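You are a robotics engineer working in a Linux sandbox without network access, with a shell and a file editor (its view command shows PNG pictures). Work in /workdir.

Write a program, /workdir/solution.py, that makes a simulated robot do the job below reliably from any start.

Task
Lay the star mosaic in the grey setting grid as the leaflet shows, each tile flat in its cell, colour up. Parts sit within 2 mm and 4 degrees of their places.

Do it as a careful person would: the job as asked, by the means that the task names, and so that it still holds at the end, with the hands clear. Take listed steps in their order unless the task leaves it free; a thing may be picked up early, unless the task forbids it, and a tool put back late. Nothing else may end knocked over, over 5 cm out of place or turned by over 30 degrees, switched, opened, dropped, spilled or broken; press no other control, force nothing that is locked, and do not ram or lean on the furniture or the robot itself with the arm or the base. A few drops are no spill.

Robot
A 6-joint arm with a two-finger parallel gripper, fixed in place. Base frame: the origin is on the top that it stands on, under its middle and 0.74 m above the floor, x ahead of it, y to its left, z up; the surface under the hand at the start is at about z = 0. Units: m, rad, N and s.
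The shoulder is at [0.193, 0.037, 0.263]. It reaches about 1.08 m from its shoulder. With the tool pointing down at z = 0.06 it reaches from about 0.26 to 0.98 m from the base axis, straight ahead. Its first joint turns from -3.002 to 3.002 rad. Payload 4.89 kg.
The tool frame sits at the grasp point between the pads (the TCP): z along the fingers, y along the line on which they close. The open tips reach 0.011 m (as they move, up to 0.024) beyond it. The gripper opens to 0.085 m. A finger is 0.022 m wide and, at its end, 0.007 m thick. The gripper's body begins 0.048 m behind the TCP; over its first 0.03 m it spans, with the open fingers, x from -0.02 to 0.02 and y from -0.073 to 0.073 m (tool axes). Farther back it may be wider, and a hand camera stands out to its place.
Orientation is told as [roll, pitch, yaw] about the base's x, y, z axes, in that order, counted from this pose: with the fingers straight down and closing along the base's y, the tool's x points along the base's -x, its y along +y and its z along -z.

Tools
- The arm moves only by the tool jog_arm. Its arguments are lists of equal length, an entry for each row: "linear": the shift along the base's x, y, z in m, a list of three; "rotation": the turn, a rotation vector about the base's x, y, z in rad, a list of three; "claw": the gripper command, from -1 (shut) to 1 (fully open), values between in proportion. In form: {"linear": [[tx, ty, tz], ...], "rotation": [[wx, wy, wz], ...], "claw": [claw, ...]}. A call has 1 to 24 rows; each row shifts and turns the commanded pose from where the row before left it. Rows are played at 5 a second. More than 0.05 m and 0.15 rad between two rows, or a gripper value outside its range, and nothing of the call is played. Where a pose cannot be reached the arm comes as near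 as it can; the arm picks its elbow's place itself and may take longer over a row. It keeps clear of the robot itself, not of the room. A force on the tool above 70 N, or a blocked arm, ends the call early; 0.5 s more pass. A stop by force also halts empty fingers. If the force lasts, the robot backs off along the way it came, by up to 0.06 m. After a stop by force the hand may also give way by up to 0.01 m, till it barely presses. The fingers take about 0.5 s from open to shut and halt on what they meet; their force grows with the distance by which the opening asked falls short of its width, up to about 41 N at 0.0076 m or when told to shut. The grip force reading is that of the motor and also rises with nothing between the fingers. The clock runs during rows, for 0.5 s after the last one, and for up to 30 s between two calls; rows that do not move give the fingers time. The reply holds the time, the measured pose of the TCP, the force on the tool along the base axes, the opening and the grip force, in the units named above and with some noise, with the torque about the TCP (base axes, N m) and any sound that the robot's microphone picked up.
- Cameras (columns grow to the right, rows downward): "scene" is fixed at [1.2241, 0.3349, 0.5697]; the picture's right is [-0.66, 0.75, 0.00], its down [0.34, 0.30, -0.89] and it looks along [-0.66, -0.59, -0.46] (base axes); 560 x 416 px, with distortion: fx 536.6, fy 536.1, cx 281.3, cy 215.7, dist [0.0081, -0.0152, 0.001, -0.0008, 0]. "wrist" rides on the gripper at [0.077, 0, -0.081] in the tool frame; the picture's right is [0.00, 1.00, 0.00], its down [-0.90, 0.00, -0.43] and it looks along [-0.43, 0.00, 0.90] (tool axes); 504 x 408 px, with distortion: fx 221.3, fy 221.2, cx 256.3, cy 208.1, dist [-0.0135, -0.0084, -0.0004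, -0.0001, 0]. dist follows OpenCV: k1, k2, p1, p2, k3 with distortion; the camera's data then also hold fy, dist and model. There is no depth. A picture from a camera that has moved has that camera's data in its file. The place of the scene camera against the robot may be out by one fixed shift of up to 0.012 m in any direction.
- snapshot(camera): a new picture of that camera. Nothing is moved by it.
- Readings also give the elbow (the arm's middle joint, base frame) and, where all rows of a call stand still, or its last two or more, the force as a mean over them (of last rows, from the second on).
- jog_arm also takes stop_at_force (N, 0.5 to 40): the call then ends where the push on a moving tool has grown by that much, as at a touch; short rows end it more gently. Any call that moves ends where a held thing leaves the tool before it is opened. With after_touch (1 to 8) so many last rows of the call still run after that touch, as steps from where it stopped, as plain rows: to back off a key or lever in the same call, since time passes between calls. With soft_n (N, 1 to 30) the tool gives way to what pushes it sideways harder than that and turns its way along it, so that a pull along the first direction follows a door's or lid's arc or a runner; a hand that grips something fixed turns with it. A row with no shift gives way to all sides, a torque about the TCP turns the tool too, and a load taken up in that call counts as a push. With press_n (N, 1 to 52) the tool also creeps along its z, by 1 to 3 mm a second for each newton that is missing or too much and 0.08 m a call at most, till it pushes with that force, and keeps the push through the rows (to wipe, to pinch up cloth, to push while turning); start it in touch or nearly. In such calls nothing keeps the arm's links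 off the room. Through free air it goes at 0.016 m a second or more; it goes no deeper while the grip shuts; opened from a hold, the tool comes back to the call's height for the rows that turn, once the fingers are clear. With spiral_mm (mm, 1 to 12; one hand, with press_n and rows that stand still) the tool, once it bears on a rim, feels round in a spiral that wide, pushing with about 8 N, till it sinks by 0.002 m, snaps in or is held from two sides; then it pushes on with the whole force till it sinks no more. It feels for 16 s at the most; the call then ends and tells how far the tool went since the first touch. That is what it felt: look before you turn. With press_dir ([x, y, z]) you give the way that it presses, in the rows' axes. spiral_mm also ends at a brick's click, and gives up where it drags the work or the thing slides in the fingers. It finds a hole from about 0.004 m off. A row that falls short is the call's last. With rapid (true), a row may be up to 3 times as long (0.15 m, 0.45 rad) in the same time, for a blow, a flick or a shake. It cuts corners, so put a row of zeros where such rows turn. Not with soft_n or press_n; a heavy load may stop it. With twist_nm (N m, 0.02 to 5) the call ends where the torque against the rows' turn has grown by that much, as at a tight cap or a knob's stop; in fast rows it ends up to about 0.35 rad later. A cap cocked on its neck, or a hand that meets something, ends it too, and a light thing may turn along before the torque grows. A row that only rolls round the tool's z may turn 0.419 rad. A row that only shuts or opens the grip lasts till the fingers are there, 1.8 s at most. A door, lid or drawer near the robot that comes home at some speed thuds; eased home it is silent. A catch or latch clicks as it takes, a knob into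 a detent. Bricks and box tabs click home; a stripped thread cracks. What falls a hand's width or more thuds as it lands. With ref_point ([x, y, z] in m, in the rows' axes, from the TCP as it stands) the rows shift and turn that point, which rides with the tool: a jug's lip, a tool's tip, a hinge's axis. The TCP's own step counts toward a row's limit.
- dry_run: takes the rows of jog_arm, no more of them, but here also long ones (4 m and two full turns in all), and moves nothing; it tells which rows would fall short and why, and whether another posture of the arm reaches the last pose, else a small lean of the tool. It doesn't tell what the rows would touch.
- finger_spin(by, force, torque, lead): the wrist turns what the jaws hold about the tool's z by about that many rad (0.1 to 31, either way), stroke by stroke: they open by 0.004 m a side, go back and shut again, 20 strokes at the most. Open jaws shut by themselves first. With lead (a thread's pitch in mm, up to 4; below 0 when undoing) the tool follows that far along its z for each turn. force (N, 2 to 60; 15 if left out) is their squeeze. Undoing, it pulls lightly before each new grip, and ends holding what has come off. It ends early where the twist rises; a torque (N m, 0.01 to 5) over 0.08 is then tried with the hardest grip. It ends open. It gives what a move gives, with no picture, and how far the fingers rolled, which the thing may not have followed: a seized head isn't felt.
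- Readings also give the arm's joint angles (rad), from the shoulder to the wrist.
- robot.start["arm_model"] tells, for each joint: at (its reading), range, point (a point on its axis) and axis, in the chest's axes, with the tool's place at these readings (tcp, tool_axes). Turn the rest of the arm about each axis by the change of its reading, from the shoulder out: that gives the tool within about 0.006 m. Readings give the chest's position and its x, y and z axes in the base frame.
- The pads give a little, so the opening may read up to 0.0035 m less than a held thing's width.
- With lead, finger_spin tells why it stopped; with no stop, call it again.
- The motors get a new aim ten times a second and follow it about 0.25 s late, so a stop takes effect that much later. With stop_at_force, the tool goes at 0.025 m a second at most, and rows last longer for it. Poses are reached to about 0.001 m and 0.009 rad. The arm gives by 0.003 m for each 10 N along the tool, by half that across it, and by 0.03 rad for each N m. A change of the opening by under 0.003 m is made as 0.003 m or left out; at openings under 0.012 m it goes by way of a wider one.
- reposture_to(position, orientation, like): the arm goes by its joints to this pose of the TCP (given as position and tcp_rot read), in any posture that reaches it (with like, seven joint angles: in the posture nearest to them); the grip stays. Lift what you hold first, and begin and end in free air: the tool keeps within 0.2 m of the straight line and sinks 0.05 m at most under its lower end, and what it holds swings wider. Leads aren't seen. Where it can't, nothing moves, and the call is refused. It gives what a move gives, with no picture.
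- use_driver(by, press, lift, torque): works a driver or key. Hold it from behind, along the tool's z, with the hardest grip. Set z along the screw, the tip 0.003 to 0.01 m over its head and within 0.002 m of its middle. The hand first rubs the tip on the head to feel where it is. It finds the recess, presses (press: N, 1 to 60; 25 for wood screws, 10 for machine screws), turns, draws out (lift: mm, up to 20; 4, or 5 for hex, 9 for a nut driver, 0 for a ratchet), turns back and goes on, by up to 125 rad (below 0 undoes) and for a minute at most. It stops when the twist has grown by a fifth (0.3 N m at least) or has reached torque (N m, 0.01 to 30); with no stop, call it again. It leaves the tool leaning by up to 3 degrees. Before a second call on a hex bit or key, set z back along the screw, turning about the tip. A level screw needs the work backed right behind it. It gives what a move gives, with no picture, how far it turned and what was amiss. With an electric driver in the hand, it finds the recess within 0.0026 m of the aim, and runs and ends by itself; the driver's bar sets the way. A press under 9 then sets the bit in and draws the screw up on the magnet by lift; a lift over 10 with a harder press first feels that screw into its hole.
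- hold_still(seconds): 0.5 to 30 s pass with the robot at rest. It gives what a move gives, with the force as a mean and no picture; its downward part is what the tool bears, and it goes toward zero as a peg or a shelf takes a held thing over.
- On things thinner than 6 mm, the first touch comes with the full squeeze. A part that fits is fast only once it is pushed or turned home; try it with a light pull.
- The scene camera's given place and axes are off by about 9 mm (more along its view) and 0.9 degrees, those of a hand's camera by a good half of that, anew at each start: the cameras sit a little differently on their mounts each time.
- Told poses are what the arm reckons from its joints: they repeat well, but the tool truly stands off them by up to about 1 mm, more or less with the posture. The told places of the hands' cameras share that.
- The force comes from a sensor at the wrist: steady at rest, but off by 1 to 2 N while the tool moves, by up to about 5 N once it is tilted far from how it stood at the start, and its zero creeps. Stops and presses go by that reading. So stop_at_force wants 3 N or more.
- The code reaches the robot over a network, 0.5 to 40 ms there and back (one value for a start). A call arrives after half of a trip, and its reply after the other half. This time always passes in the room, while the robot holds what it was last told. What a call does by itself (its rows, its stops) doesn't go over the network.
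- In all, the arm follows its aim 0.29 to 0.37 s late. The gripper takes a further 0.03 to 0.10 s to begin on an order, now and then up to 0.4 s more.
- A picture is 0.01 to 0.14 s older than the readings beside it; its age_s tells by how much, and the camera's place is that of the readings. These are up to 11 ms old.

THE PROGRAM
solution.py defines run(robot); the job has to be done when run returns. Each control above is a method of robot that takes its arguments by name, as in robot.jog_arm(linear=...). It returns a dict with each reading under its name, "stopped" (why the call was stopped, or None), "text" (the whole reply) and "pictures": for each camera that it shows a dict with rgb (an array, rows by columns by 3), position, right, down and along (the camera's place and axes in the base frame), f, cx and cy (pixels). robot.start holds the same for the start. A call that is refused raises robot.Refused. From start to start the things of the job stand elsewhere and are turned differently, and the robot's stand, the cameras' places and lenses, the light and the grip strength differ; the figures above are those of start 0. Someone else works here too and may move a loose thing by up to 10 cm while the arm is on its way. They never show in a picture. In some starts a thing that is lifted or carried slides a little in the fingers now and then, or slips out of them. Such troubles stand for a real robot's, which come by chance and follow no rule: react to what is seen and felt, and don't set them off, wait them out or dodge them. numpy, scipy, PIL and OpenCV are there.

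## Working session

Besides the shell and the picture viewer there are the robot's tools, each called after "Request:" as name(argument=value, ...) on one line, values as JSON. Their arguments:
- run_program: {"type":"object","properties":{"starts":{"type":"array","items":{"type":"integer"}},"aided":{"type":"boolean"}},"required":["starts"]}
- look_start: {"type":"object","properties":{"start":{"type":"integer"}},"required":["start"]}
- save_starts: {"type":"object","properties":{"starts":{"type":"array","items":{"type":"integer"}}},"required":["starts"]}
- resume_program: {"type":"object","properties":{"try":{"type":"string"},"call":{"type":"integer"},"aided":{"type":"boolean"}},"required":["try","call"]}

Start 0 reads:
t: 0.0
position: [0.3376, -0.4981, 0.2529]
tcp_rot: [0.0, 0.0, 0.0]
wrist_force: [0.0, 0.0, 0.0]
wrist_torque: [0.0, 0.0, 0.0]
gripper_width: 0.085
grip_force: 0.0
joint angles: [-1.3, 0.251, 0.0, 1.796, 2.047, 1.571, -1.3]
elbow: [0.095, -0.1002, 0.6749]
chest position: [-0.0, 0.0002, 0.2631]
chest axes: [[1.0, 0.0, 0.0], [0.0, 1.0, 0.0], [0.0, 0.0, 1.0]]
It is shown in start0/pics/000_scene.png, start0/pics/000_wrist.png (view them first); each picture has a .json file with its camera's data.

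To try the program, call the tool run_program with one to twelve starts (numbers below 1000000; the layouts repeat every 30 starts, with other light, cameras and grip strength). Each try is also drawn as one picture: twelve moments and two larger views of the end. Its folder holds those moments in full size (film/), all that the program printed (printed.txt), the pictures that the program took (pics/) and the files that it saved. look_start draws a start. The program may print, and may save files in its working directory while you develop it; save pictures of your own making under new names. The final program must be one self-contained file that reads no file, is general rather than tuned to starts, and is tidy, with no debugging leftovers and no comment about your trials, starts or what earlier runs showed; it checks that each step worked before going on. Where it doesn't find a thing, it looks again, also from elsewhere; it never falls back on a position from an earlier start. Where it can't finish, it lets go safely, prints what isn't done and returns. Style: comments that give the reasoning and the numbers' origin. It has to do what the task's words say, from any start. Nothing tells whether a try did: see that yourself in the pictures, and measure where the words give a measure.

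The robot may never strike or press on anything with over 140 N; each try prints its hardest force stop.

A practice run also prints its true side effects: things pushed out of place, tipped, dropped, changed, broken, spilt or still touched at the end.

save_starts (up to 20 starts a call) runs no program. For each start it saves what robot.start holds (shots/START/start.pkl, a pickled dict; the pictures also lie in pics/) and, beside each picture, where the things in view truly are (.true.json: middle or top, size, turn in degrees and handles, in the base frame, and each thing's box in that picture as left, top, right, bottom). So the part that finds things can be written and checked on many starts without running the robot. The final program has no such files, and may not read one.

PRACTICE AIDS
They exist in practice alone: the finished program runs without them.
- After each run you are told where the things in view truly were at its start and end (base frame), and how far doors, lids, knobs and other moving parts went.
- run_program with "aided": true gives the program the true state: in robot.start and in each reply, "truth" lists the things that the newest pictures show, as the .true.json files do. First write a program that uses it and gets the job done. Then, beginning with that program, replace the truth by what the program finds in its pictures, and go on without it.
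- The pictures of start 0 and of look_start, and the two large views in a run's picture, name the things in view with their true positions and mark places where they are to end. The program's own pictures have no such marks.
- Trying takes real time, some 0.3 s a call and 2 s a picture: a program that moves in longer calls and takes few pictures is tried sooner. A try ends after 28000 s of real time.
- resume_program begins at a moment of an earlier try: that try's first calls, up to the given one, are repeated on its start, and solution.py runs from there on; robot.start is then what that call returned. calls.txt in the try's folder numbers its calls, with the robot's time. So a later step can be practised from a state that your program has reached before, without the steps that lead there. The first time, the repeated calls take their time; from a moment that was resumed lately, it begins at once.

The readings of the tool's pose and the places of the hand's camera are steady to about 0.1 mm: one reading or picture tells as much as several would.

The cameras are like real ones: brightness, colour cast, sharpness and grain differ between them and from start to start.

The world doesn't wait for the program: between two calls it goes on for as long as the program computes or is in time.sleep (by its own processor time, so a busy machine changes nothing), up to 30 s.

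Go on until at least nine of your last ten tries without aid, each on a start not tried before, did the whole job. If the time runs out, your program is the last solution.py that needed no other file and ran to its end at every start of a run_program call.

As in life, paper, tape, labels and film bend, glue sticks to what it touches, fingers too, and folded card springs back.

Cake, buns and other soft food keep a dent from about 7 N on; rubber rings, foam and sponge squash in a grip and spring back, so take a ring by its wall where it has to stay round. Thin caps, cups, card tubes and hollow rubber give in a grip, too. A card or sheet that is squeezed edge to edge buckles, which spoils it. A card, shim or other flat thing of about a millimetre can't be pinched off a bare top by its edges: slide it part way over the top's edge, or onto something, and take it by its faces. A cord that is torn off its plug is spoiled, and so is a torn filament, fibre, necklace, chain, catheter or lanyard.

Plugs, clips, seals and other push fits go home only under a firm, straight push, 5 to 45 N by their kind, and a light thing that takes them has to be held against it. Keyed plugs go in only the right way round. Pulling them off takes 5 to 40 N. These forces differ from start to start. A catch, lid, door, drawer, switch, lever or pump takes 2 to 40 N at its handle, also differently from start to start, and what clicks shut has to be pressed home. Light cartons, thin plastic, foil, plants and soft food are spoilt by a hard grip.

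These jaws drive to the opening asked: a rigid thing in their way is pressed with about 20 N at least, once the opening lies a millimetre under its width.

```bash
cd /workdir; ls -laR . | head -50; cat start0/pics/*.json; nproc; python3 -V
```

```text
.:
total 16
drwxr-xr-x  4 agent agent 4096 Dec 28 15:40 .
drwxr-xr-x 22 root  root  4096 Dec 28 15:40 ..
drwxr-xr-x  2 agent agent 4096 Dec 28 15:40 pics
drwxr-xr-x  3 agent agent 4096 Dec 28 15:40 start0

./pics:
total 8
drwxr-xr-x 2 agent agent 4096 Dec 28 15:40 .
drwxr-xr-x 4 agent agent 4096 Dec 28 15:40 ..

./start0:
total 12
drwxr-xr-x 3 agent agent 4096 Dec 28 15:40 .
drwxr-xr-x 4 agent agent 4096 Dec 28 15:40 ..
drwxr-xr-x 2 agent agent 4096 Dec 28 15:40 pics

./start0/pics:
total 632
drwxr-xr-x 2 agent agent   4096 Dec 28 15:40 .
drwxr-xr-x 3 agent agent   4096 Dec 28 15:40 ..
-rw-r--r-- 1 agent agent    274 Jan  1  1970 000_scene.json
-rw-r--r-- 1 agent agent 354327 Jan  1  1970 000_scene.png
-rw-r--r-- 1 agent agent    276 Jan  1  1970 000_wrist.json
-rw-r--r-- 1 agent agent 271276 Jan  1  1970 000_wrist.png
{"position": [1.2241, 0.3349, 0.5697], "right": [-0.6632, 0.7485, 0.0], "down": [0.344, 0.3048, -0.8881], "along": [-0.6648, -0.589, -0.4596], "f": 536.6, "cx": 281.3, "cy": 215.7, "fy": 536.1, "dist": [0.0081, -0.0152, 0.001, -0.0008, 0], "model": "radial", "age_s": 0.019}{"position": [0.2601, -0.4971, 0.333], "right": [0.0001, 1.0, 0.0004], "down": [0.9033, -0.0003, 0.4291], "along": [0.4291, 0.0002, -0.9033], "f": 221.3, "cx": 256.3, "cy": 208.1, "fy": 221.2, "dist": [-0.0135, -0.0084, -0.0004, -0.0001, 0], "model": "radial", "age_s": 0.051}2
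Python 3.13.15
```

View /workdir/start0/pics/000_scene.png

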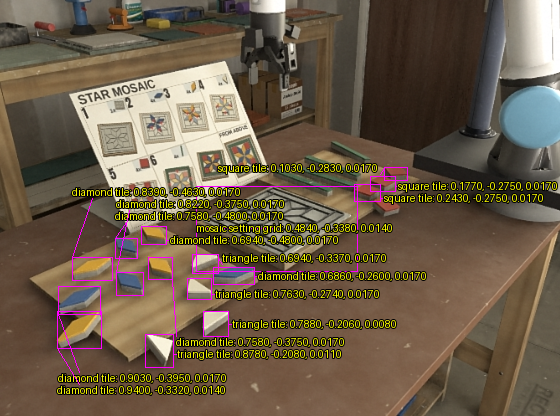

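View /workdir/start0/pics/000_wrist.png

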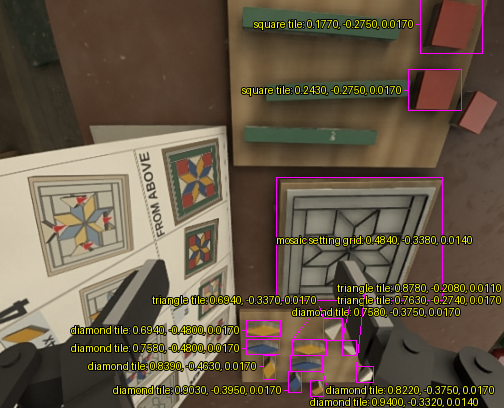

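Request:
save_starts(starts=[0,1,2,3,4,5,6,7,8,9,10,11,12,13,14,15,16,17,18,19])

```text
shots/0: start.pkl, pics/000_scene.true.json, pics/000_wrist.true.json
shots/1: start.pkl, pics/000_scene.true.json, pics/000_wrist.true.json
shots/2: start.pkl, pics/000_scene.true.json, pics/000_wrist.true.json
shots/3: start.pkl, pics/000_scene.true.json, pics/000_wrist.true.json
shots/4: start.pkl, pics/000_scene.true.json, pics/000_wrist.true.json
shots/5: start.pkl, pics/000_scene.true.json, pics/000_wrist.true.json
shots/6: start.pkl, pics/000_scene.true.json, pics/000_wrist.true.json
shots/7: start.pkl, pics/000_scene.true.json, pics/000_wrist.true.json
shots/8: start.pkl, pics/000_scene.true.json, pics/000_wrist.true.json
shots/9: start.pkl, pics/000_scene.true.json, pics/000_wrist.true.json
shots/10: start.pkl, pics/000_scene.true.json, pics/000_wrist.true.json
shots/11: start.pkl, pics/000_scene.true.json, pics/000_wrist.true.json
shots/12: start.pkl, pics/000_scene.true.json, pics/000_wrist.true.json
shots/13: start.pkl, pics/000_scene.true.json, pics/000_wrist.true.json
shots/14: start.pkl, pics/000_scene.true.json, pics/000_wrist.true.json
shots/15: start.pkl, pics/000_scene.true.json, pics/000_wrist.true.json
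shots/16: start.pkl, pics/000_scene.true.json, pics/000_wrist.true.json
shots/17: start.pkl, pics/000_scene.true.json, pics/000_wrist.true.json
shots/18: start.pkl, pics/000_scene.true.json, pics/000_wrist.true.json
shots/19: start.pkl, pics/000_scene.true.json, pics/000_wrist.true.json
```

Request:
save_starts(starts=[20,21,22,23,24,25,26,27,28,29])

```text
shots/20: start.pkl, pics/000_scene.true.json, pics/000_wrist.true.json
shots/21: start.pkl, pics/000_scene.true.json, pics/000_wrist.true.json
shots/22: start.pkl, pics/000_scene.true.json, pics/000_wrist.true.json
shots/23: start.pkl, pics/000_scene.true.json, pics/000_wrist.true.json
shots/24: start.pkl, pics/000_scene.true.json, pics/000_wrist.true.json
shots/25: start.pkl, pics/000_scene.true.json, pics/000_wrist.true.json
shots/26: start.pkl, pics/000_scene.true.json, pics/000_wrist.true.json
shots/27: start.pkl, pics/000_scene.true.json, pics/000_wrist.true.json
shots/28: start.pkl, pics/000_scene.true.json, pics/000_wrist.true.json
shots/29: start.pkl, pics/000_scene.true.json, pics/000_wrist.true.json
```

```bash
cd /workdir; ls shots/0/pics; cat shots/0/pics/000_scene.true.json; echo; cat shots/0/pics/000_wrist.true.json; python3 -c "
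import pickle
d=pickle.load(open('shots/0/start.pkl','rb'))
for k,v in d.items():
    if k!='pictures': print(k,v)
for k,v in d['pictures'].items(): print(k,{a:(b if a!='rgb' else b.shape) for a,b in v.items()})
import cv2,scipy,numpy;print(cv2.__version__,scipy.__version__,numpy.__version__)
"; pip list 2>/dev/null
```

```text
000_scene.json
000_scene.png
000_scene.true.json
000_wrist.json
000_wrist.png
000_wrist.true.json
{"time_s": 0.0, "things": [{"name": "mosaic setting grid", "centre": [0.484, -0.338, 0.014], "size": [0.24, 0.24, 0.029], "yaw": -179.0, "tilt": 0, "foot_top_z": [0.0, 0.029], "box": [196, 186, 357, 271]}, {"name": "diamond tile", "centre": [0.686, -0.26, 0.017], "size": [0.032, 0.072, 0.016], "yaw": 58.0, "tilt": 0, "foot_top_z": [0.009, 0.025], "box": [213, 267, 254, 284]}, {"name": "diamond tile", "centre": [0.758, -0.48, 0.017], "size": [0.032, 0.072, 0.016], "yaw": 177.0, "tilt": 0, "foot_top_z": [0.009, 0.025], "box": [115, 238, 137, 258]}, {"name": "diamond tile", "centre": [0.822, -0.375, 0.017], "size": [0.032, 0.072, 0.016], "yaw": -179.0, "tilt": 0, "foot_top_z": [0.009, 0.025], "box": [116, 272, 143, 295]}, {"name": "diamond tile", "centre": [0.903, -0.395, 0.017], "size": [0.032, 0.072, 0.016], "yaw": -90.0, "tilt": 0, "foot_top_z": [0.009, 0.025], "box": [58, 286, 100, 314]}, {"name": "diamond tile", "centre": [0.694, -0.48, 0.017], "size": [0.032, 0.072, 0.016], "yaw": -178.0, "tilt": 0, "foot_top_z": [0.009, 0.025], "box": [141, 226, 166, 244]}, {"name": "diamond tile", "centre": [0.758, -0.375, 0.017], "size": [0.032, 0.072, 0.016], "yaw": 177.0, "tilt": 0, "foot_top_z": [0.009, 0.025], "box": [148, 257, 172, 279]}, {"name": "diamond tile", "centre": [0.839, -0.463, 0.017], "size": [0.032, 0.072, 0.016], "yaw": 86.0, "tilt": 0, "foot_top_z":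 [0.009, 0.025], "box": [72, 257, 112, 280]}, {"name": "diamond tile", "centre": [0.94, -0.332, 0.014], "size": [0.032, 0.072, 0.016], "yaw": 91.0, "tilt": 11, "foot_top_z": [0.0, 0.029], "box": [57, 311, 101, 348]}, {"name": "triangle tile", "centre": [0.788, -0.206, 0.008], "size": [0.028, 0.054, 0.016], "yaw": 92.0, "tilt": 0, "foot_top_z": [0.0, 0.016], "box": [203, 311, 228, 336]}, {"name": "triangle tile", "centre": [0.763, -0.274, 0.017], "size": [0.028, 0.054, 0.016], "yaw": 177.0, "tilt": 0, "foot_top_z": [0.009, 0.025], "box": [187, 278, 211, 299]}, {"name": "triangle tile", "centre": [0.694, -0.337, 0.017], "size": [0.028, 0.054, 0.016], "yaw": 80.0, "tilt": 0, "foot_top_z": [0.009, 0.025], "box": [192, 254, 218, 273]}, {"name": "triangle tile", "centre": [0.878, -0.208, 0.011], "size": [0.028, 0.054, 0.016], "yaw": -3.0, "tilt": 18, "foot_top_z": [-0.006, 0.027], "box": [145, 334, 173, 367]}, {"name": "square tile", "centre": [0.103, -0.283, 0.017], "size": [0.043, 0.043, 0.016], "yaw": 50.0, "tilt": 0, "foot_top_z": [0.009, 0.025], "box": [384, 167, 407, 180]}, {"name": "square tile", "centre": [0.177, -0.275, 0.017], "size": [0.043, 0.043, 0.016], "yaw": 177.0, "tilt": 0, "foot_top_z": [0.009, 0.025], "box": [370, 176, 395, 191]}, {"name": "square tile", "centre": [0.243, -0.275, 0.017], "size": [0.043, 0.043, 0.016], "yaw": -179.0, "tilt": 0, "foot_top_z": [0.009, 0.025], "box": [354, 184, 380, 201]}]}
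{"time_s": 0.0, "things": [{"name": "mosaic setting grid", "centre": [0.484, -0.338, 0.014], "size": [0.24, 0.24, 0.029], "yaw": -179.0, "tilt": 0, "foot_top_z": [0.0, 0.029], "box": [276, 177, 442, 300]}, {"name": "diamond tile", "centre": [0.686, -0.26, 0.017], "size": [0.032, 0.072, 0.016], "yaw": 58.0, "tilt": 0, "foot_top_z": [0.009, 0.025]}, {"name": "diamond tile", "centre": [0.758, -0.48, 0.017], "size": [0.032, 0.072, 0.016], "yaw": 177.0, "tilt": 0, "foot_top_z": [0.009, 0.025], "box": [246, 339, 279, 354]}, {"name": "diamond tile", "centre": [0.822, -0.375, 0.017], "size": [0.032, 0.072, 0.016], "yaw": -179.0, "tilt": 0, "foot_top_z": [0.009, 0.025], "box": [290, 355, 322, 371]}, {"name": "diamond tile", "centre": [0.903, -0.395, 0.017], "size": [0.032, 0.072, 0.016], "yaw": -90.0, "tilt": 0, "foot_top_z": [0.009, 0.025], "box": [288, 371, 301, 392]}, {"name": "diamond tile", "centre": [0.694, -0.48, 0.017], "size": [0.032, 0.072, 0.016], "yaw": -178.0, "tilt": 0, "foot_top_z": [0.009, 0.025], "box": [246, 320, 280, 336]}, {"name": "diamond tile", "centre": [0.758, -0.375, 0.017], "size": [0.032, 0.072, 0.016], "yaw": 177.0, "tilt": 0, "foot_top_z": [0.009, 0.025], "box": [292, 339, 326, 355]}, {"name": "diamond tile", "centre": [0.839, -0.463, 0.017], "size": [0.032, 0.072, 0.016], "yaw": 86.0, "tilt": 0, "foot_top_z": [0.009, 0.025], "box": [263, 355, 275, 379]}, {"name": "diamond tile", "centre": [0.94, -0.332, 0.014], "size": [0.032, 0.072, 0.016], "yaw": 91.0, "tilt": 11, "foot_top_z": [0.0, 0.029], "box": [310, 380, 323, 396]}, {"name": "triangle tile", "centre": [0.788, -0.206, 0.008], "size": [0.028, 0.054, 0.016], "yaw": 92.0, "tilt": 0, "foot_top_z": [0.0, 0.016]}, {"name": "triangle tile", "centre": [0.763, -0.274, 0.017], "size": [0.028, 0.054, 0.016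], "yaw": 177.0, "tilt": 0, "foot_top_z": [0.009, 0.025], "box": [342, 340, 356, 355]}, {"name": "triangle tile", "centre": [0.694, -0.337, 0.017], "size": [0.028, 0.054, 0.016], "yaw": 80.0, "tilt": 0, "foot_top_z": [0.009, 0.025], "box": [323, 318, 342, 340]}, {"name": "triangle tile", "centre": [0.878, -0.208, 0.011], "size": [0.028, 0.054, 0.016], "yaw": -3.0, "tilt": 18, "foot_top_z": [-0.006, 0.027], "box": [356, 366, 373, 382]}, {"name": "square tile", "centre": [0.103, -0.283, 0.017], "size": [0.043, 0.043, 0.016], "yaw": 50.0, "tilt": 0, "foot_top_z": [0.009, 0.025]}, {"name": "square tile", "centre": [0.177, -0.275, 0.017], "size": [0.043, 0.043, 0.016], "yaw": 177.0, "tilt": 0, "foot_top_z": [0.009, 0.025], "box": [420, -2, 482, 53]}, {"name": "square tile", "centre": [0.243, -0.275, 0.017], "size": [0.043, 0.043, 0.016], "yaw": -179.0, "tilt": 0, "foot_top_z": [0.009, 0.025], "box": [408, 69, 461, 110]}]}stopped None
text t: 0.0
position: [0.3376, -0.4981, 0.2529]
tcp_rot: [0.0, 0.0, 0.0]
wrist_force: [0.0, 0.0, 0.0]
wrist_torque: [0.0, 0.0, 0.0]
gripper_width: 0.085
grip_force: 0.0
joint angles: [-1.3, 0.251, 0.0, 1.796, 2.047, 1.571, -1.3]
elbow: [0.095, -0.1002, 0.6749]
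chest position: [-0.0, 0.0002, 0.2631]
chest axes: [[1.0, 0.0, 0.0], [0.0, 1.0, 0.0], [0.0, 0.0, 1.0]]
t 0.0
position [0.3376, -0.4981, 0.2529]
tcp_rot [0.0, 0.0, 0.0]
wrist_force [0.0, 0.0, 0.0]
wrist_torque [0.0, 0.0, 0.0]
gripper_width 0.085
grip_force 0.0
joint angles [-1.3, 0.251, 0.0, 1.796, 2.047, 1.571, -1.3]
elbow [0.095, -0.1002, 0.6749]
chest position [-0.0, 0.0002, 0.2631]
chest axes [[1.0, 0.0, 0.0], [0.0, 1.0, 0.0], [0.0, 0.0, 1.0]]
arm_model {'at': [-1.29957, 0.25168, 0.0, 1.79525, 2.04727, 1.57115, -1.29975], 'range': [[-2.96706, 2.96706], [-1.65806, 1.95477], [0.0, 0.0], [0.03491, 2.86234], [-1.15192, 4.76475], [-2.96706, 2.96706], [-3.05433, 3.05433]], 'point': [[0.06, 0.0, 0.0], [0.193, 0.037, 0.0], [0.193, 0.037, 0.0], [0.0951, -0.1001, 0.4116], [0.1884, -0.4358, 0.232], [0.3108, -0.4018, 0.232], [0.3376, -0.4981, 0.132]], 'axis': [[0.0, 0.0, 1.0], [0.9634, 0.2679, 0.0], [0.0, 0.0, 0.0], [0.9634, 0.2679, 0.0], [-0.9634, -0.2679, 0.0], [-0.2679, 0.9634, -0.0004], [-0.0002, -0.0005, -1.0]], 'slides': [False, False, False, False, False, False, False], 'tcp': [0.3375, -0.4982, -0.01], 'tool_axes': [[-1.0, -0.0002, 0.0002], [-0.0002, 1.0, -0.0005], [-0.0002, -0.0005, -1.0]]}
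scene {'position': array([1.2241, 0.3349, 0.5697]), 'right': array([-0.6632,  0.7485,  0.    ]), 'down': array([ 0.344 ,  0.3048, -0.8881]), 'along': array([-0.6648, -0.589 , -0.4596]), 'f': 536.6, 'cx': 281.3, 'cy': 215.7, 'fy': 536.1, 'dist': array([ 0.0081, -0.0152,  0.001 , -0.0008,  0.    ]), 'model': 'radial', 'age_s': 0.019, 'rgb': (416, 560, 3)}
wrist {'position': array([ 0.2601, -0.4971,  0.333 ]), 'right': array([1.e-04, 1.e+00, 4.e-04]), 'down': array([ 9.033e-01, -3.000e-04,  4.291e-01]), 'along': array([ 4.291e-01,  2.000e-04, -9.033e-01]), 'f': 221.3, 'cx': 256.3, 'cy': 208.1, 'fy': 221.2, 'dist': array([-0.0135, -0.0084, -0.0004, -0.0001,  0.    ]), 'model': 'radial', 'age_s': 0.051, 'rgb': (408, 504, 3)}
4.12.0 1.16.1 2.3.5
```

```bash
cd /workdir; mkdir -p v; cat > mont.py <<'E'
import sys,cv2,numpy as np
def mont(files,cols,out,scale=1.0):
    ims=[cv2.imread(f) if isinstance(f,str) else f for f in files]
    ims=[cv2.resize(i,None,fx=scale,fy=scale,interpolation=cv2.INTER_CUBIC) for i in ims]
    h=max(i.shape[0] for i in ims); w=max(i.shape[1] for i in ims)
    rows=(len(ims)+cols-1)//cols
    M=np.zeros((rows*h,cols*w,3),np.uint8)
    for k,i in enumerate(ims):
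        M[(k//cols)*h:(k//cols)*h+i.shape[0],(k%cols)*w:(k%cols)*w+i.shape[1]]=i
    cv2.imwrite(out,M)
if __name__=='__main__':
    mont(sys.argv[4:],int(sys.argv[2]),sys.argv[1],float(sys.argv[3]))
E
python3 mont.py v/a.png 3 1 shots/{0,1,2,3,4,5,6,7,8}/pics/000_scene.png; python3 mont.py v/b.png 3 1 shots/{0,1,2,3,4,5,6,7,8}/pics/000_wrist.png
```

```text
(no output)
```

View /workdir/v/a.png

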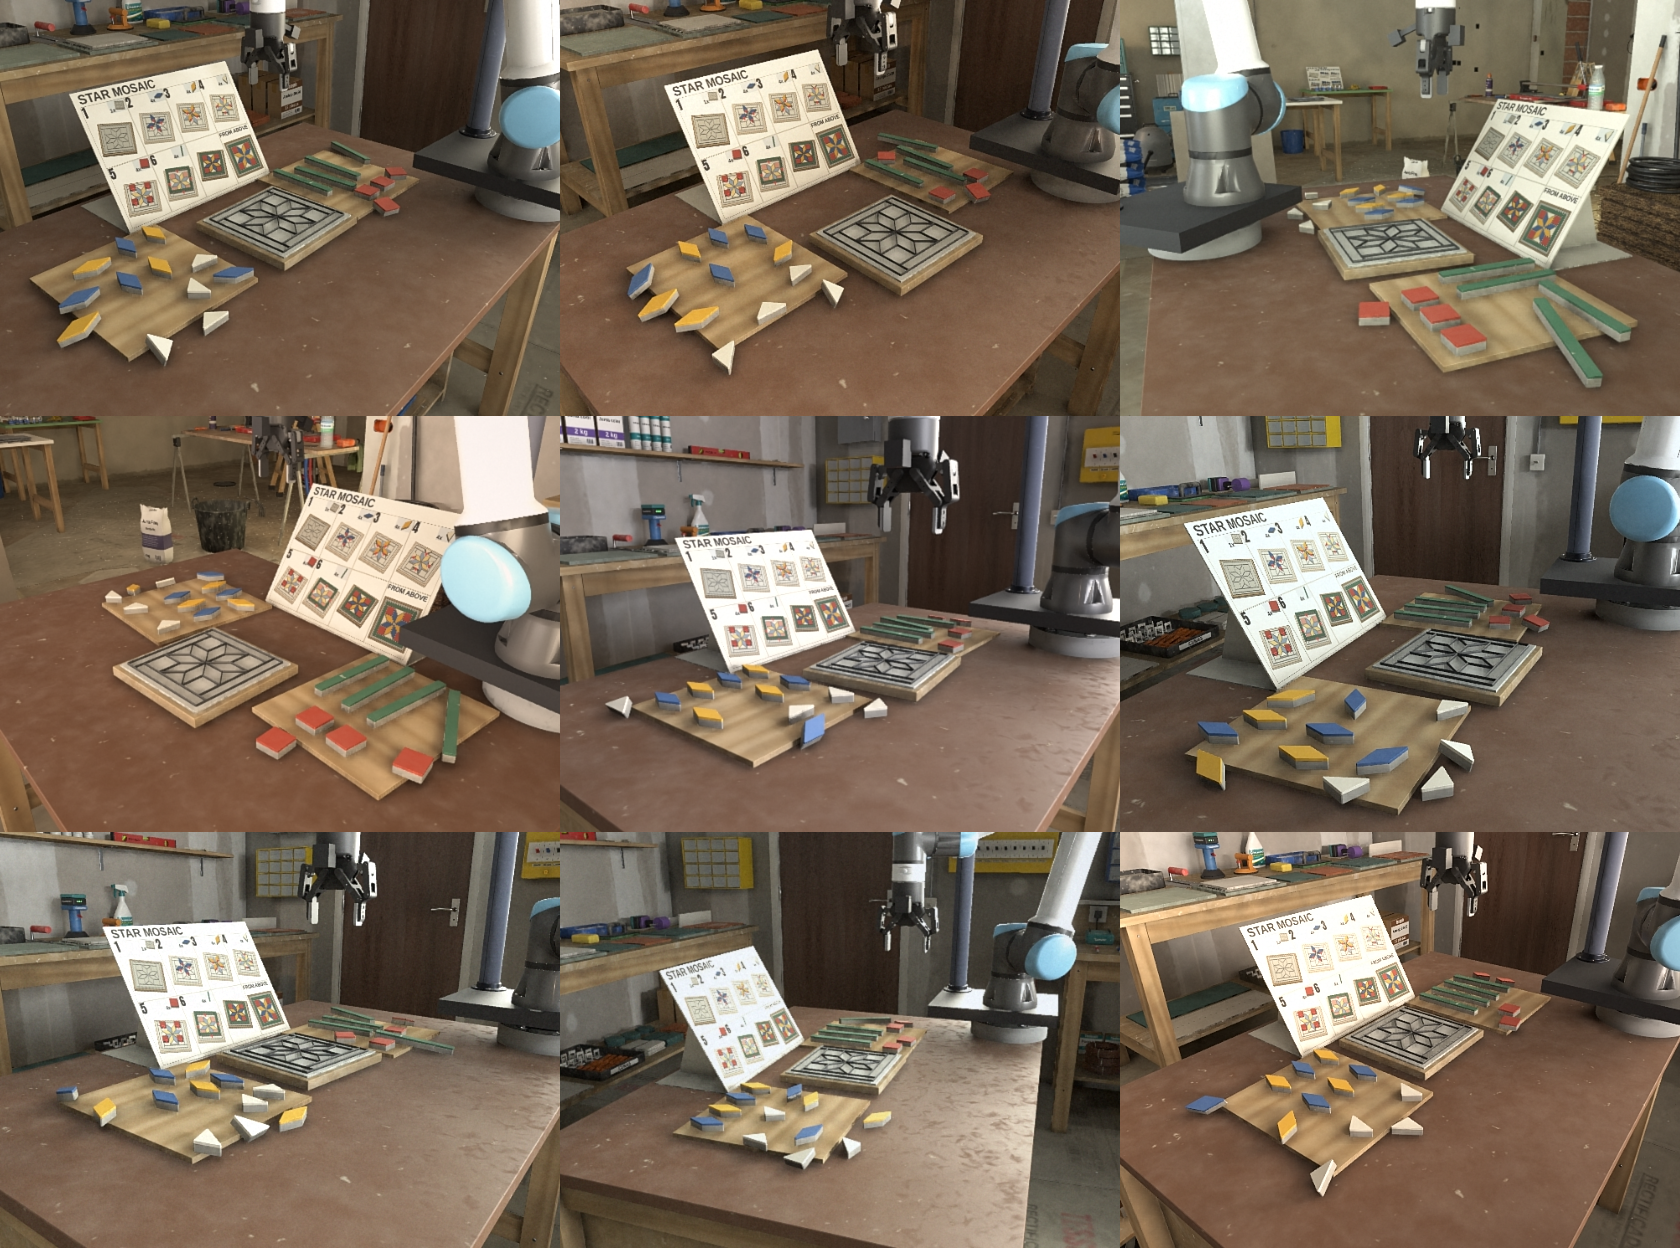

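View /workdir/v/b.png

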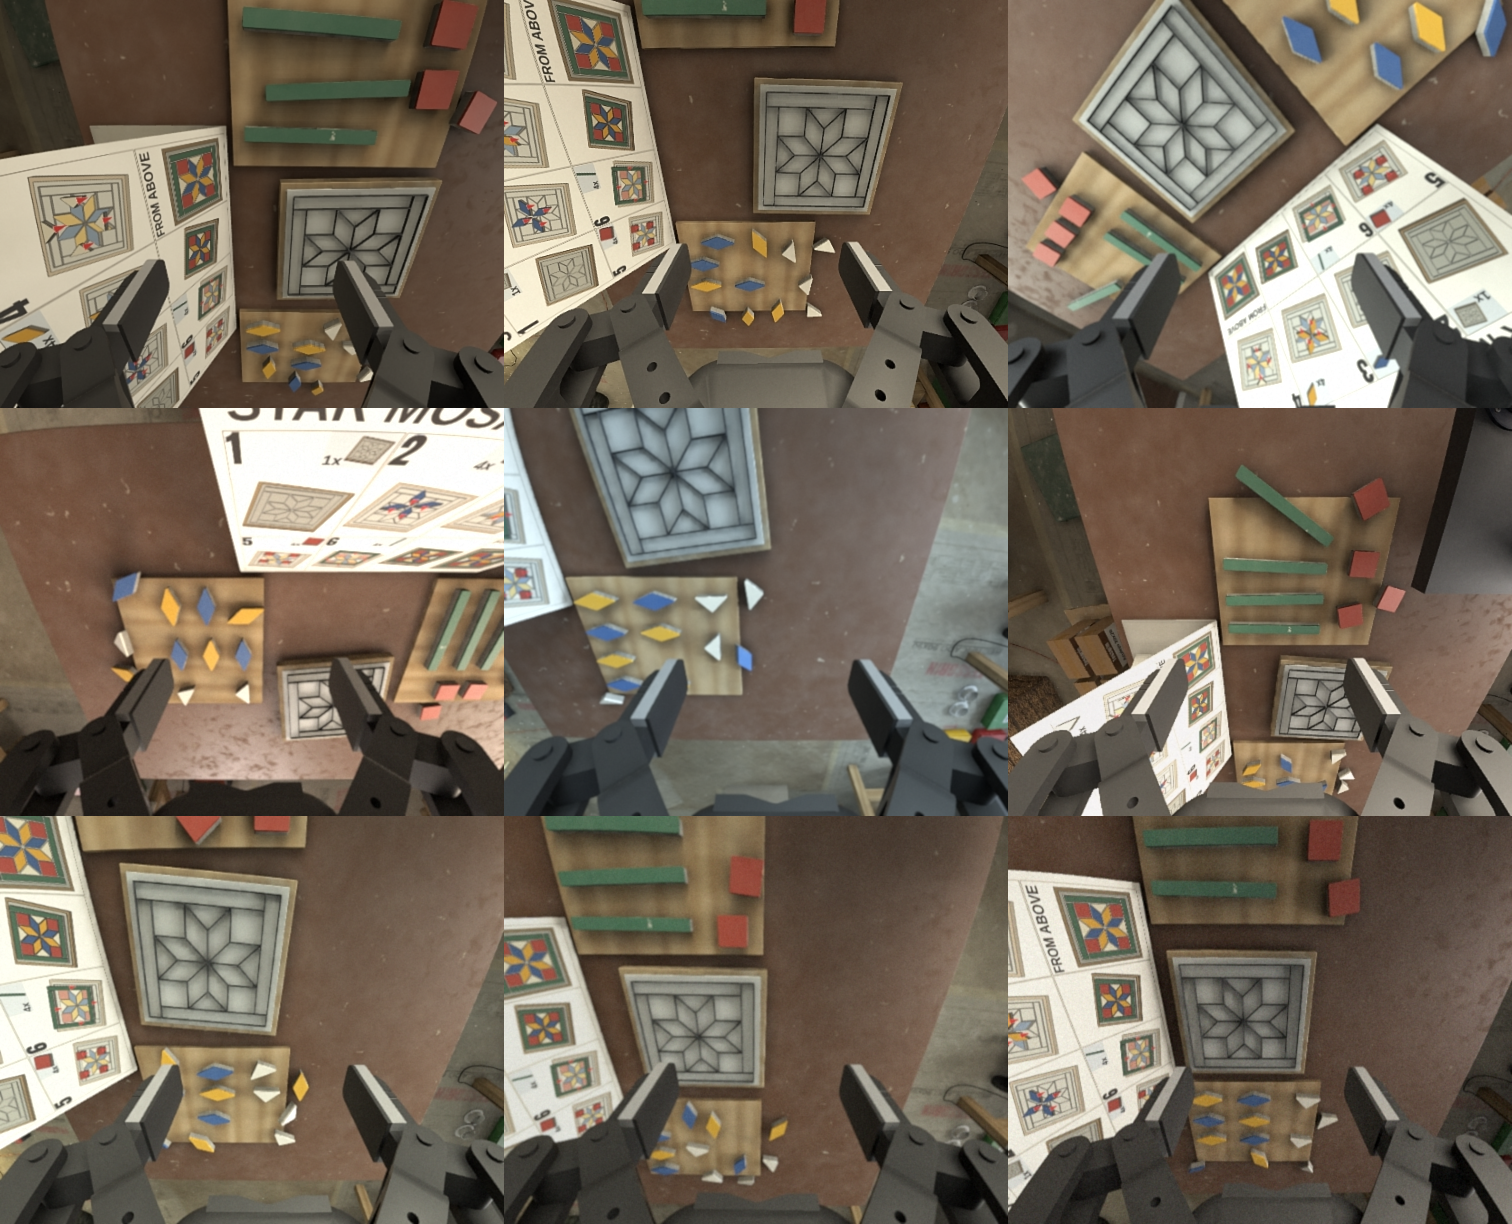

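```bash
cd /workdir; python3 - <<'E'
import json,pickle,collections
import numpy as np
for s in range(30):
    d=pickle.load(open(f'shots/{s}/start.pkl','rb'))
    T=json.load(open(f'shots/{s}/pics/000_scene.true.json'))['things']
    c=collections.Counter(t['name'] for t in T)
    g=[t for t in T if 'grid' in t['name']]
    print(s,d['position'],d['tcp_rot'],d['joint angles'],g[0]['centre'],g[0]['size'],g[0]['yaw'],dict(c) if s<3 else len(T), [t['tilt'] for t in T if t['tilt']], np.round(d['pictures']['scene']['position'],2), d['chest position'])
sz=collections.defaultdict(set)
for s in range(30):
  for c in ('scene','wrist'):
    for t in json.load(open(f'shots/{s}/pics/000_{c}.true.json'))['things']:
        sz[t['name']].add(tuple(t['size']))
print(sz)
E
python3 mont.py v/a.png 4 0.8 shots/{10,11,12,13,14,15,16,17,18,19,20,21,22,23,24,25,26,27,28,29}/pics/000_scene.png
```

```text
0 [0.3376, -0.4981, 0.2529] [0.0, 0.0, 0.0] [-1.3, 0.251, 0.0, 1.796, 2.047, 1.571, -1.3] [0.484, -0.338, 0.014] [0.24, 0.24, 0.029] -179.0 {'mosaic setting grid': 1, 'diamond tile': 8, 'triangle tile': 4, 'square tile': 3} [11, 18] [1.22 0.33 0.57] [-0.0, 0.0002, 0.2631]
1 [0.5029, -0.2458, 0.332] [0.0, 0.0, 0.0] [-0.775, 0.031, 0.0, 1.834, 1.866, 1.571, -0.775] [0.511, -0.14, 0.014] [0.24, 0.24, 0.029] -92.0 {'mosaic setting grid': 1, 'diamond tile': 8, 'triangle tile': 4, 'square tile': 3} [16, 11, 16, 21] [1.22 0.43 0.58] [0.0001, 0.0, 0.2629]
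2 [0.4181, 0.2112, 0.2991] [0.0, 0.0, 0.0] [0.204, -0.171, 0.0, 2.108, 1.937, 1.571, 0.204] [0.373, 0.089, 0.014] [0.24, 0.24, 0.029] -48.0 {'mosaic setting grid': 1, 'diamond tile': 8, 'triangle tile': 4, 'square tile': 3} [12, 20] [ 0.77 -0.82  0.37] [-0.0, 0.0, 0.263]
3 [0.092, -0.6208, 0.3034] [0.0, 0.0, 0.0] [-1.737, 0.321, 0.0, 1.564, 1.885, 1.571, -1.737] [0.411, -0.444, 0.014] [0.24, 0.24, 0.029] 96.0 16 [11, 26] [0.88 0.31 0.53] [0.0, 0.0, 0.2629]
4 [0.5772, -0.1337, 0.2996] [0.0, 0.002, 0.0] [-0.506, 0.124, 0.0, 1.82, 1.943, 1.571, -0.506] [0.455, -0.256, 0.014] [0.24, 0.24, 0.029] 97.0 16 [32, 27, 11, 12] [1.25 0.26 0.34] [-0.0, -0.0, 0.2632]
5 [0.1235, -0.4411, 0.3134] [0.0, 0.0, 0.0] [-1.733, -0.106, 0.0, 2.014, 1.908, 1.571, -1.733] [0.453, -0.301, 0.014] [0.24, 0.24, 0.029] -95.0 16 [19, 15, 13] [ 1.35 -0.02  0.4 ] [0.0001, -0.0, 0.2629]
6 [0.5074, -0.2897, 0.2905] [0.0, 0.0, 0.0] [-0.829, 0.129, 0.0, 1.841, 1.969, 1.571, -0.829] [0.493, -0.369, 0.014] [0.24, 0.24, 0.029] 175.0 16 [14, 33, 16] [1.33 0.21 0.34] [-0.0, -0.0001, 0.2629]
7 [0.3686, -0.2322, 0.2941] [0.0, 0.002, 0.0] [-1.0, -0.248, 0.0, 2.18, 1.932, 1.571, -0.998] [0.486, -0.344, 0.014] [0.24, 0.24, 0.029] 180.0 16 [19, 11] [1.73 0.09 0.49] [0.0001, -0.0001, 0.2631]
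8 [0.3695, -0.3518, 0.2978] [0.0, 0.0, 0.0] [-1.14, -0.033, 0.0, 1.99, 1.957, 1.571, -1.14] [0.454, -0.39, 0.014] [0.24, 0.24, 0.029] 180.0 16 [27, 22, 13, 13] [1.24 0.18 0.54] [0.0, 0.0, 0.263]
9 [0.1726, 0.4322, 0.2664] [0.0, 0.0, 0.0] [1.012, -0.052, 0.0, 2.098, 2.044, 1.571, 1.012] [0.358, 0.081, 0.014] [0.24, 0.24, 0.029] -46.0 16 [14, 22, 10] [ 0.63 -1.08  0.63] [0.0, -0.0001, 0.263]
10 [0.2833, -0.3948, 0.2794] [0.0, 0.0, 0.0] [-1.356, -0.051, 0.0, 2.059, 2.007, 1.571, -1.356] [0.501, -0.324, 0.014] [0.24, 0.24, 0.029] -172.0 16 [24, 13] [1.64 0.35 0.51] [0.0001, -0.0, 0.263]
11 [0.5178, 0.1641, 0.2532] [0.0, 0.0, 0.0] [0.065, 0.059, 0.0, 2.023, 2.084, 1.571, 0.065] [0.511, -0.332, 0.014] [0.24, 0.24, 0.029] -177.0 16 [25, 15, 16, 11] [1.24 0.32 0.54] [-0.0001, -0.0001, 0.2633]
12 [0.5349, 0.054, 0.2903] [0.0, 0.0, 0.0] [-0.171, -0.002, 0.0, 1.981, 1.979, 1.571, -0.171] [0.385, 0.084, 0.014] [0.24, 0.24, 0.029] -48.0 16 [12, 20] [ 0.81 -0.68  0.49] [-0.0002, -0.0001, 0.2628]
13 [0.3808, -0.2977, 0.3166] [0.0, 0.0, 0.0] [-1.059, -0.129, 0.0, 2.026, 1.897, 1.571, -1.059] [0.49, -0.385, 0.014] [0.24, 0.24, 0.029] 178.0 16 [13, 13] [1.59 0.41 0.65] [-0.0, 0.0001, 0.263]
14 [0.2428, -0.4253, 0.3001] [0.0, 0.0, 0.0] [-1.459, -0.049, 0.0, 2.0, 1.951, 1.571, -1.459] [0.508, -0.255, 0.014] [0.24, 0.24, 0.029] 3.0 16 [15, 12, 13, 26] [2.04 0.55 0.48] [-0.0, 0.0001, 0.2632]
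15 [0.3822, -0.2408, 0.3285] [0.0, -0.002, 0.0] [-0.983, -0.234, 0.0, 2.077, 1.845, 1.569, -0.981] [0.501, -0.371, 0.014] [0.24, 0.24, 0.029] -176.0 16 [] [1.16 0.38 0.46] [-0.0, 0.0001, 0.263]
16 [0.2095, -0.5214, 0.349] [0.0, 0.0, 0.0] [-1.541, 0.106, 0.0, 1.707, 1.813, 1.571, -1.541] [0.455, -0.301, 0.014] [0.24, 0.24, 0.029] 177.0 16 [10, 19, 15, 12] [1.31 0.15 0.53] [-0.0, -0.0001, 0.263]
17 [0.2783, 0.332, 0.2547] [0.003, 0.0, -0.002] [0.644, -0.171, 0.0, 2.234, 2.066, 1.569, 0.648] [0.352, 0.051, 0.014] [0.24, 0.24, 0.029] -135.0 16 [11, 90, 30] [ 0.84 -0.71  0.32] [-0.0, -0.0, 0.2629]
18 [0.3747, -0.2966, 0.3218] [0.002, 0.0, -0.002] [-1.072, -0.147, 0.0, 2.026, 1.878, 1.569, -1.07] [0.504, -0.25, 0.014] [0.24, 0.24, 0.029] -98.0 16 [17] [1.37 0.08 0.46] [-0.0001, -0.0001, 0.2629]
19 [0.0926, -0.5413, 0.2681] [0.0, 0.0, 0.0] [-1.759, 0.173, 0.0, 1.852, 2.025, 1.571, -1.759] [0.408, -0.329, 0.014] [0.24, 0.24, 0.029] 177.0 16 [18, 20] [1.2  0.23 0.33] [0.0, 0.0, 0.2629]
20 [0.2877, -0.4069, 0.2496] [0.0, 0.0, 0.0] [-1.353, 0.017, 0.0, 2.077, 2.094, 1.571, -1.353] [0.398, -0.296, 0.014] [0.24, 0.24, 0.029] 2.0 16 [12, 13] [1.11 0.34 0.35] [0.0001, 0.0, 0.263]
21 [0.1412, -0.498, 0.3074] [0.0, -0.002, 0.0] [-1.679, 0.045, 0.0, 1.885, 1.93, 1.569, -1.677] [0.506, -0.377, 0.014] [0.24, 0.24, 0.029] 176.0 16 [37] [1.31 0.21 0.51] [0.0, -0.0, 0.2631]
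22 [0.4981, 0.1217, 0.3262] [0.002, 0.0, 0.002] [-0.028, -0.093, 0.0, 1.969, 1.878, 1.569, -0.03] [0.499, 0.062, 0.014] [0.24, 0.24, 0.029] 139.0 16 [11, 14] [ 0.7  -0.92  0.4 ] [0.0002, -0.0001, 0.2631]
23 [0.5592, -0.1513, 0.2945] [0.0, -0.002, -0.002] [-0.553, 0.098, 0.0, 1.864, 1.963, 1.571, -0.552] [0.5, -0.315, 0.014] [0.24, 0.24, 0.029] -176.0 16 [12] [1.35 0.15 0.4 ] [0.0001, 0.0002, 0.263]
24 [0.3999, 0.2865, 0.3421] [0.004, 0.002, -0.005] [0.393, -0.131, 0.0, 1.96, 1.829, 1.567, 0.398] [0.538, 0.045, 0.014] [0.24, 0.24, 0.029] -133.0 16 [21, 17] [0.88 0.93 0.34] [0.0001, 0.0001, 0.2631]
25 [0.338, -0.5228, 0.3416] [-0.002, 0.0, 0.0] [-1.311, 0.227, 0.0, 1.585, 1.813, 1.571, -1.311] [0.511, -0.324, 0.014] [0.24, 0.24, 0.029] -179.0 16 [19, 23, 13] [1.29 0.19 0.42] [0.0, -0.0, 0.2629]
26 [0.5433, -0.3098, 0.3162] [0.0, 0.0, 0.0] [-0.806, 0.202, 0.0, 1.682, 1.885, 1.571, -0.806] [0.328, -0.102, 0.014] [0.24, 0.24, 0.029] -83.0 16 [14] [-0.09 -1.06  0.33] [0.0001, -0.0, 0.263]
27 [0.1424, -0.4285, 0.2664] [0.0, 0.0, 0.0] [-1.693, -0.08, 0.0, 2.122, 2.042, 1.571, -1.693] [0.403, -0.335, 0.014] [0.24, 0.24, 0.029] -175.0 16 [20] [1.15 0.26 0.52] [-0.0001, 0.0, 0.263]
28 [0.3642, -0.2907, 0.3066] [0.0, 0.0, 0.0] [-1.087, -0.164, 0.0, 2.082, 1.918, 1.571, -1.087] [0.538, 0.014, 0.014] [0.24, 0.24, 0.029] -138.0 16 [10, 28, 11, 12] [0.69 0.96 0.52] [-0.0, 0.0001, 0.2629]
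29 [0.3934, -0.467, 0.2959] [0.0, 0.002, 0.0] [-1.187, 0.218, 0.0, 1.717, 1.936, 1.573, -1.187] [0.4, -0.098, 0.014] [0.24, 0.24, 0.029] 46.0 16 [] [0.6  0.87 0.33] [-0.0001, -0.0, 0.263]
defaultdict(<class 'set'>, {'mosaic setting grid': {(0.24, 0.24, 0.029)}, 'diamond tile': {(0.032, 0.072, 0.016)}, 'triangle tile': {(0.028, 0.054, 0.016)}, 'square tile': {(0.043, 0.043, 0.016)}, 'border tile': {(0.018, 0.175, 0.016)}})
```

View /workdir/v/a.png

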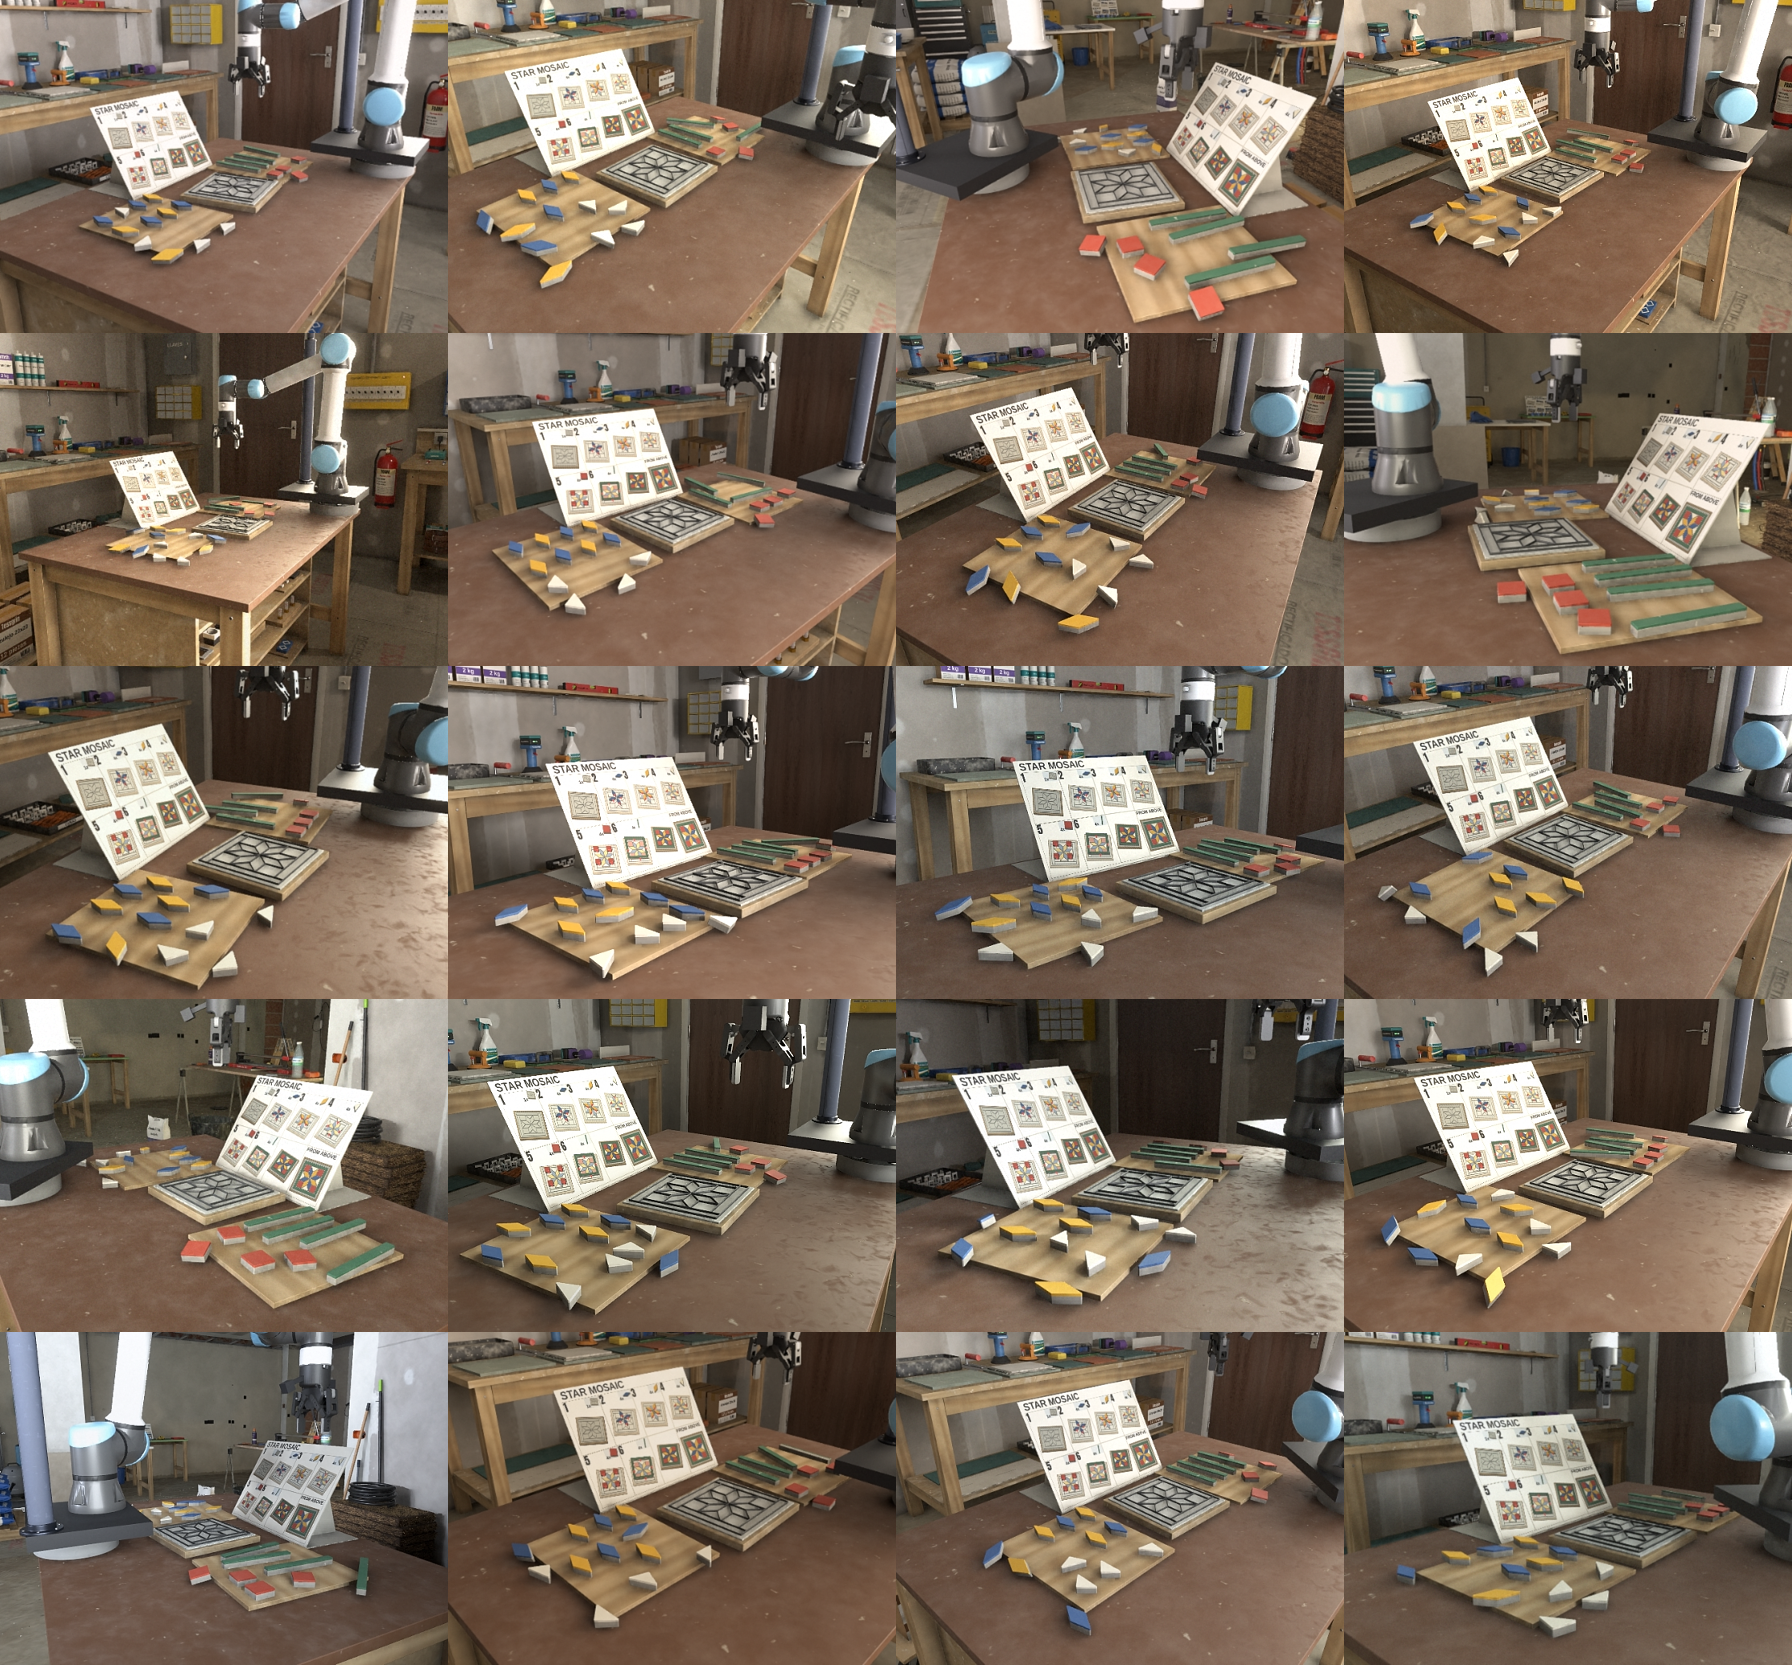

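```bash
cd /workdir; cat > explore_lib.py <<'E'
import numpy as np, cv2, pickle, time
from scipy.spatial.transform import Rotation as Rot
R0=np.diag([-1.,1,-1])
def toolR(r): return Rot.from_euler('xyz',r['tcp_rot']).as_matrix()@R0
class A:
    def __init__(s,robot):
        s.r=robot; s.last=robot.start; s.claw=1.0; s.log=[]
    @property
    def p(s): return np.array(s.last['position'])
    @property
    def R(s): return toolR(s.last)
    def go(s,p,R=None,claw=None,step=0.045,**kw):
        if claw is not None: s.claw=claw
        R=s.R if R is None else R
        d=np.array(p)-s.p; w=Rot.from_matrix(R@s.R.T).as_rotvec()
        n=int(max(1,np.ceil(np.linalg.norm(d)/step),np.ceil(np.linalg.norm(w)/0.14)))
        k=n
        while k>0:
            m=min(k,24); k-=m
            s.last=s.r.jog_arm(linear=[list(d/n)]*m,rotation=[list(w/n)]*m,claw=[s.claw]*m,**kw)
            if s.last['stopped']: print('STOP',s.last['stopped']); break
        print('go',np.round(p,4),s.last['position'],s.last['tcp_rot'],s.last['t'],s.last['wrist_force'],s.last['gripper_width'],list(s.last.get('pictures',{})))
        return s.last
    def snap(s,cam='wrist'):
        r=s.r.snapshot(camera=cam); s.log.append(r); 
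        if 'position' in r: s.last=r
        return r
    def save(s): pickle.dump(s.log,open('log.pkl','wb'))
def yawR(y,pitch=0,roll=0):
    return Rot.from_euler('z',y,degrees=True).as_matrix()@Rot.from_euler('y',pitch,degrees=True).as_matrix()@Rot.from_euler('x',roll,degrees=True).as_matrix()@R0
def camgo(a,c,R):
    a.go(np.array(c)-R@np.array([0.077,0,-0.081]),R)
E
cat explore_lib.py > solution.py; cat >> solution.py <<'E'
def run(robot):
    a=A(robot)
    a.go([0.3376,-0.3,0.3])
    print(a.last['text'])
    a.go([0.484,-0.3,0.3],yawR(-90))
    # leaflet
    for x,z,y in ((0.48,0.27,-0.36),(0.36,0.2,-0.42),(0.47,0.2,-0.42),(0.58,0.2,-0.42),(0.58,0.3,-0.47),(0.47,0.3,-0.47),(0.36,0.3,-0.47)):
        camgo(a,[x,y,z],yawR(-90,-20))
        r=a.snap()
    print(r['text'])
    a.go([0.484,-0.3,0.3],yawR(-90))
    for z in (0.25,0.2,0.16):
        camgo(a,[0.484,-0.338,z],yawR(-90,25.4)); a.snap()
    for y in (-90,-45,0,45):
        a.go([0.484,-0.338,0.08],yawR(y)); a.snap()
    a.go([0.484,-0.338,0.06],yawR(0),claw=-0.2); a.snap()
    a.go([0.484,-0.338,0.06],yawR(0),claw=-1); a.snap()
    a.go([0.484,-0.338,0.12],yawR(0),claw=1); 
    for p in ([0.758,-0.375,0.07],[0.763,-0.274,0.07],[0.878,-0.208,0.07]):
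        a.go(p); a.snap()
    a.go([0.5,-0.3,0.15])
    for p in ([0.243,-0.275,0.08],[0.243,-0.42,0.08]):
        a.go(p); a.snap()
    a.save()
E
```

```text
(no output)
```

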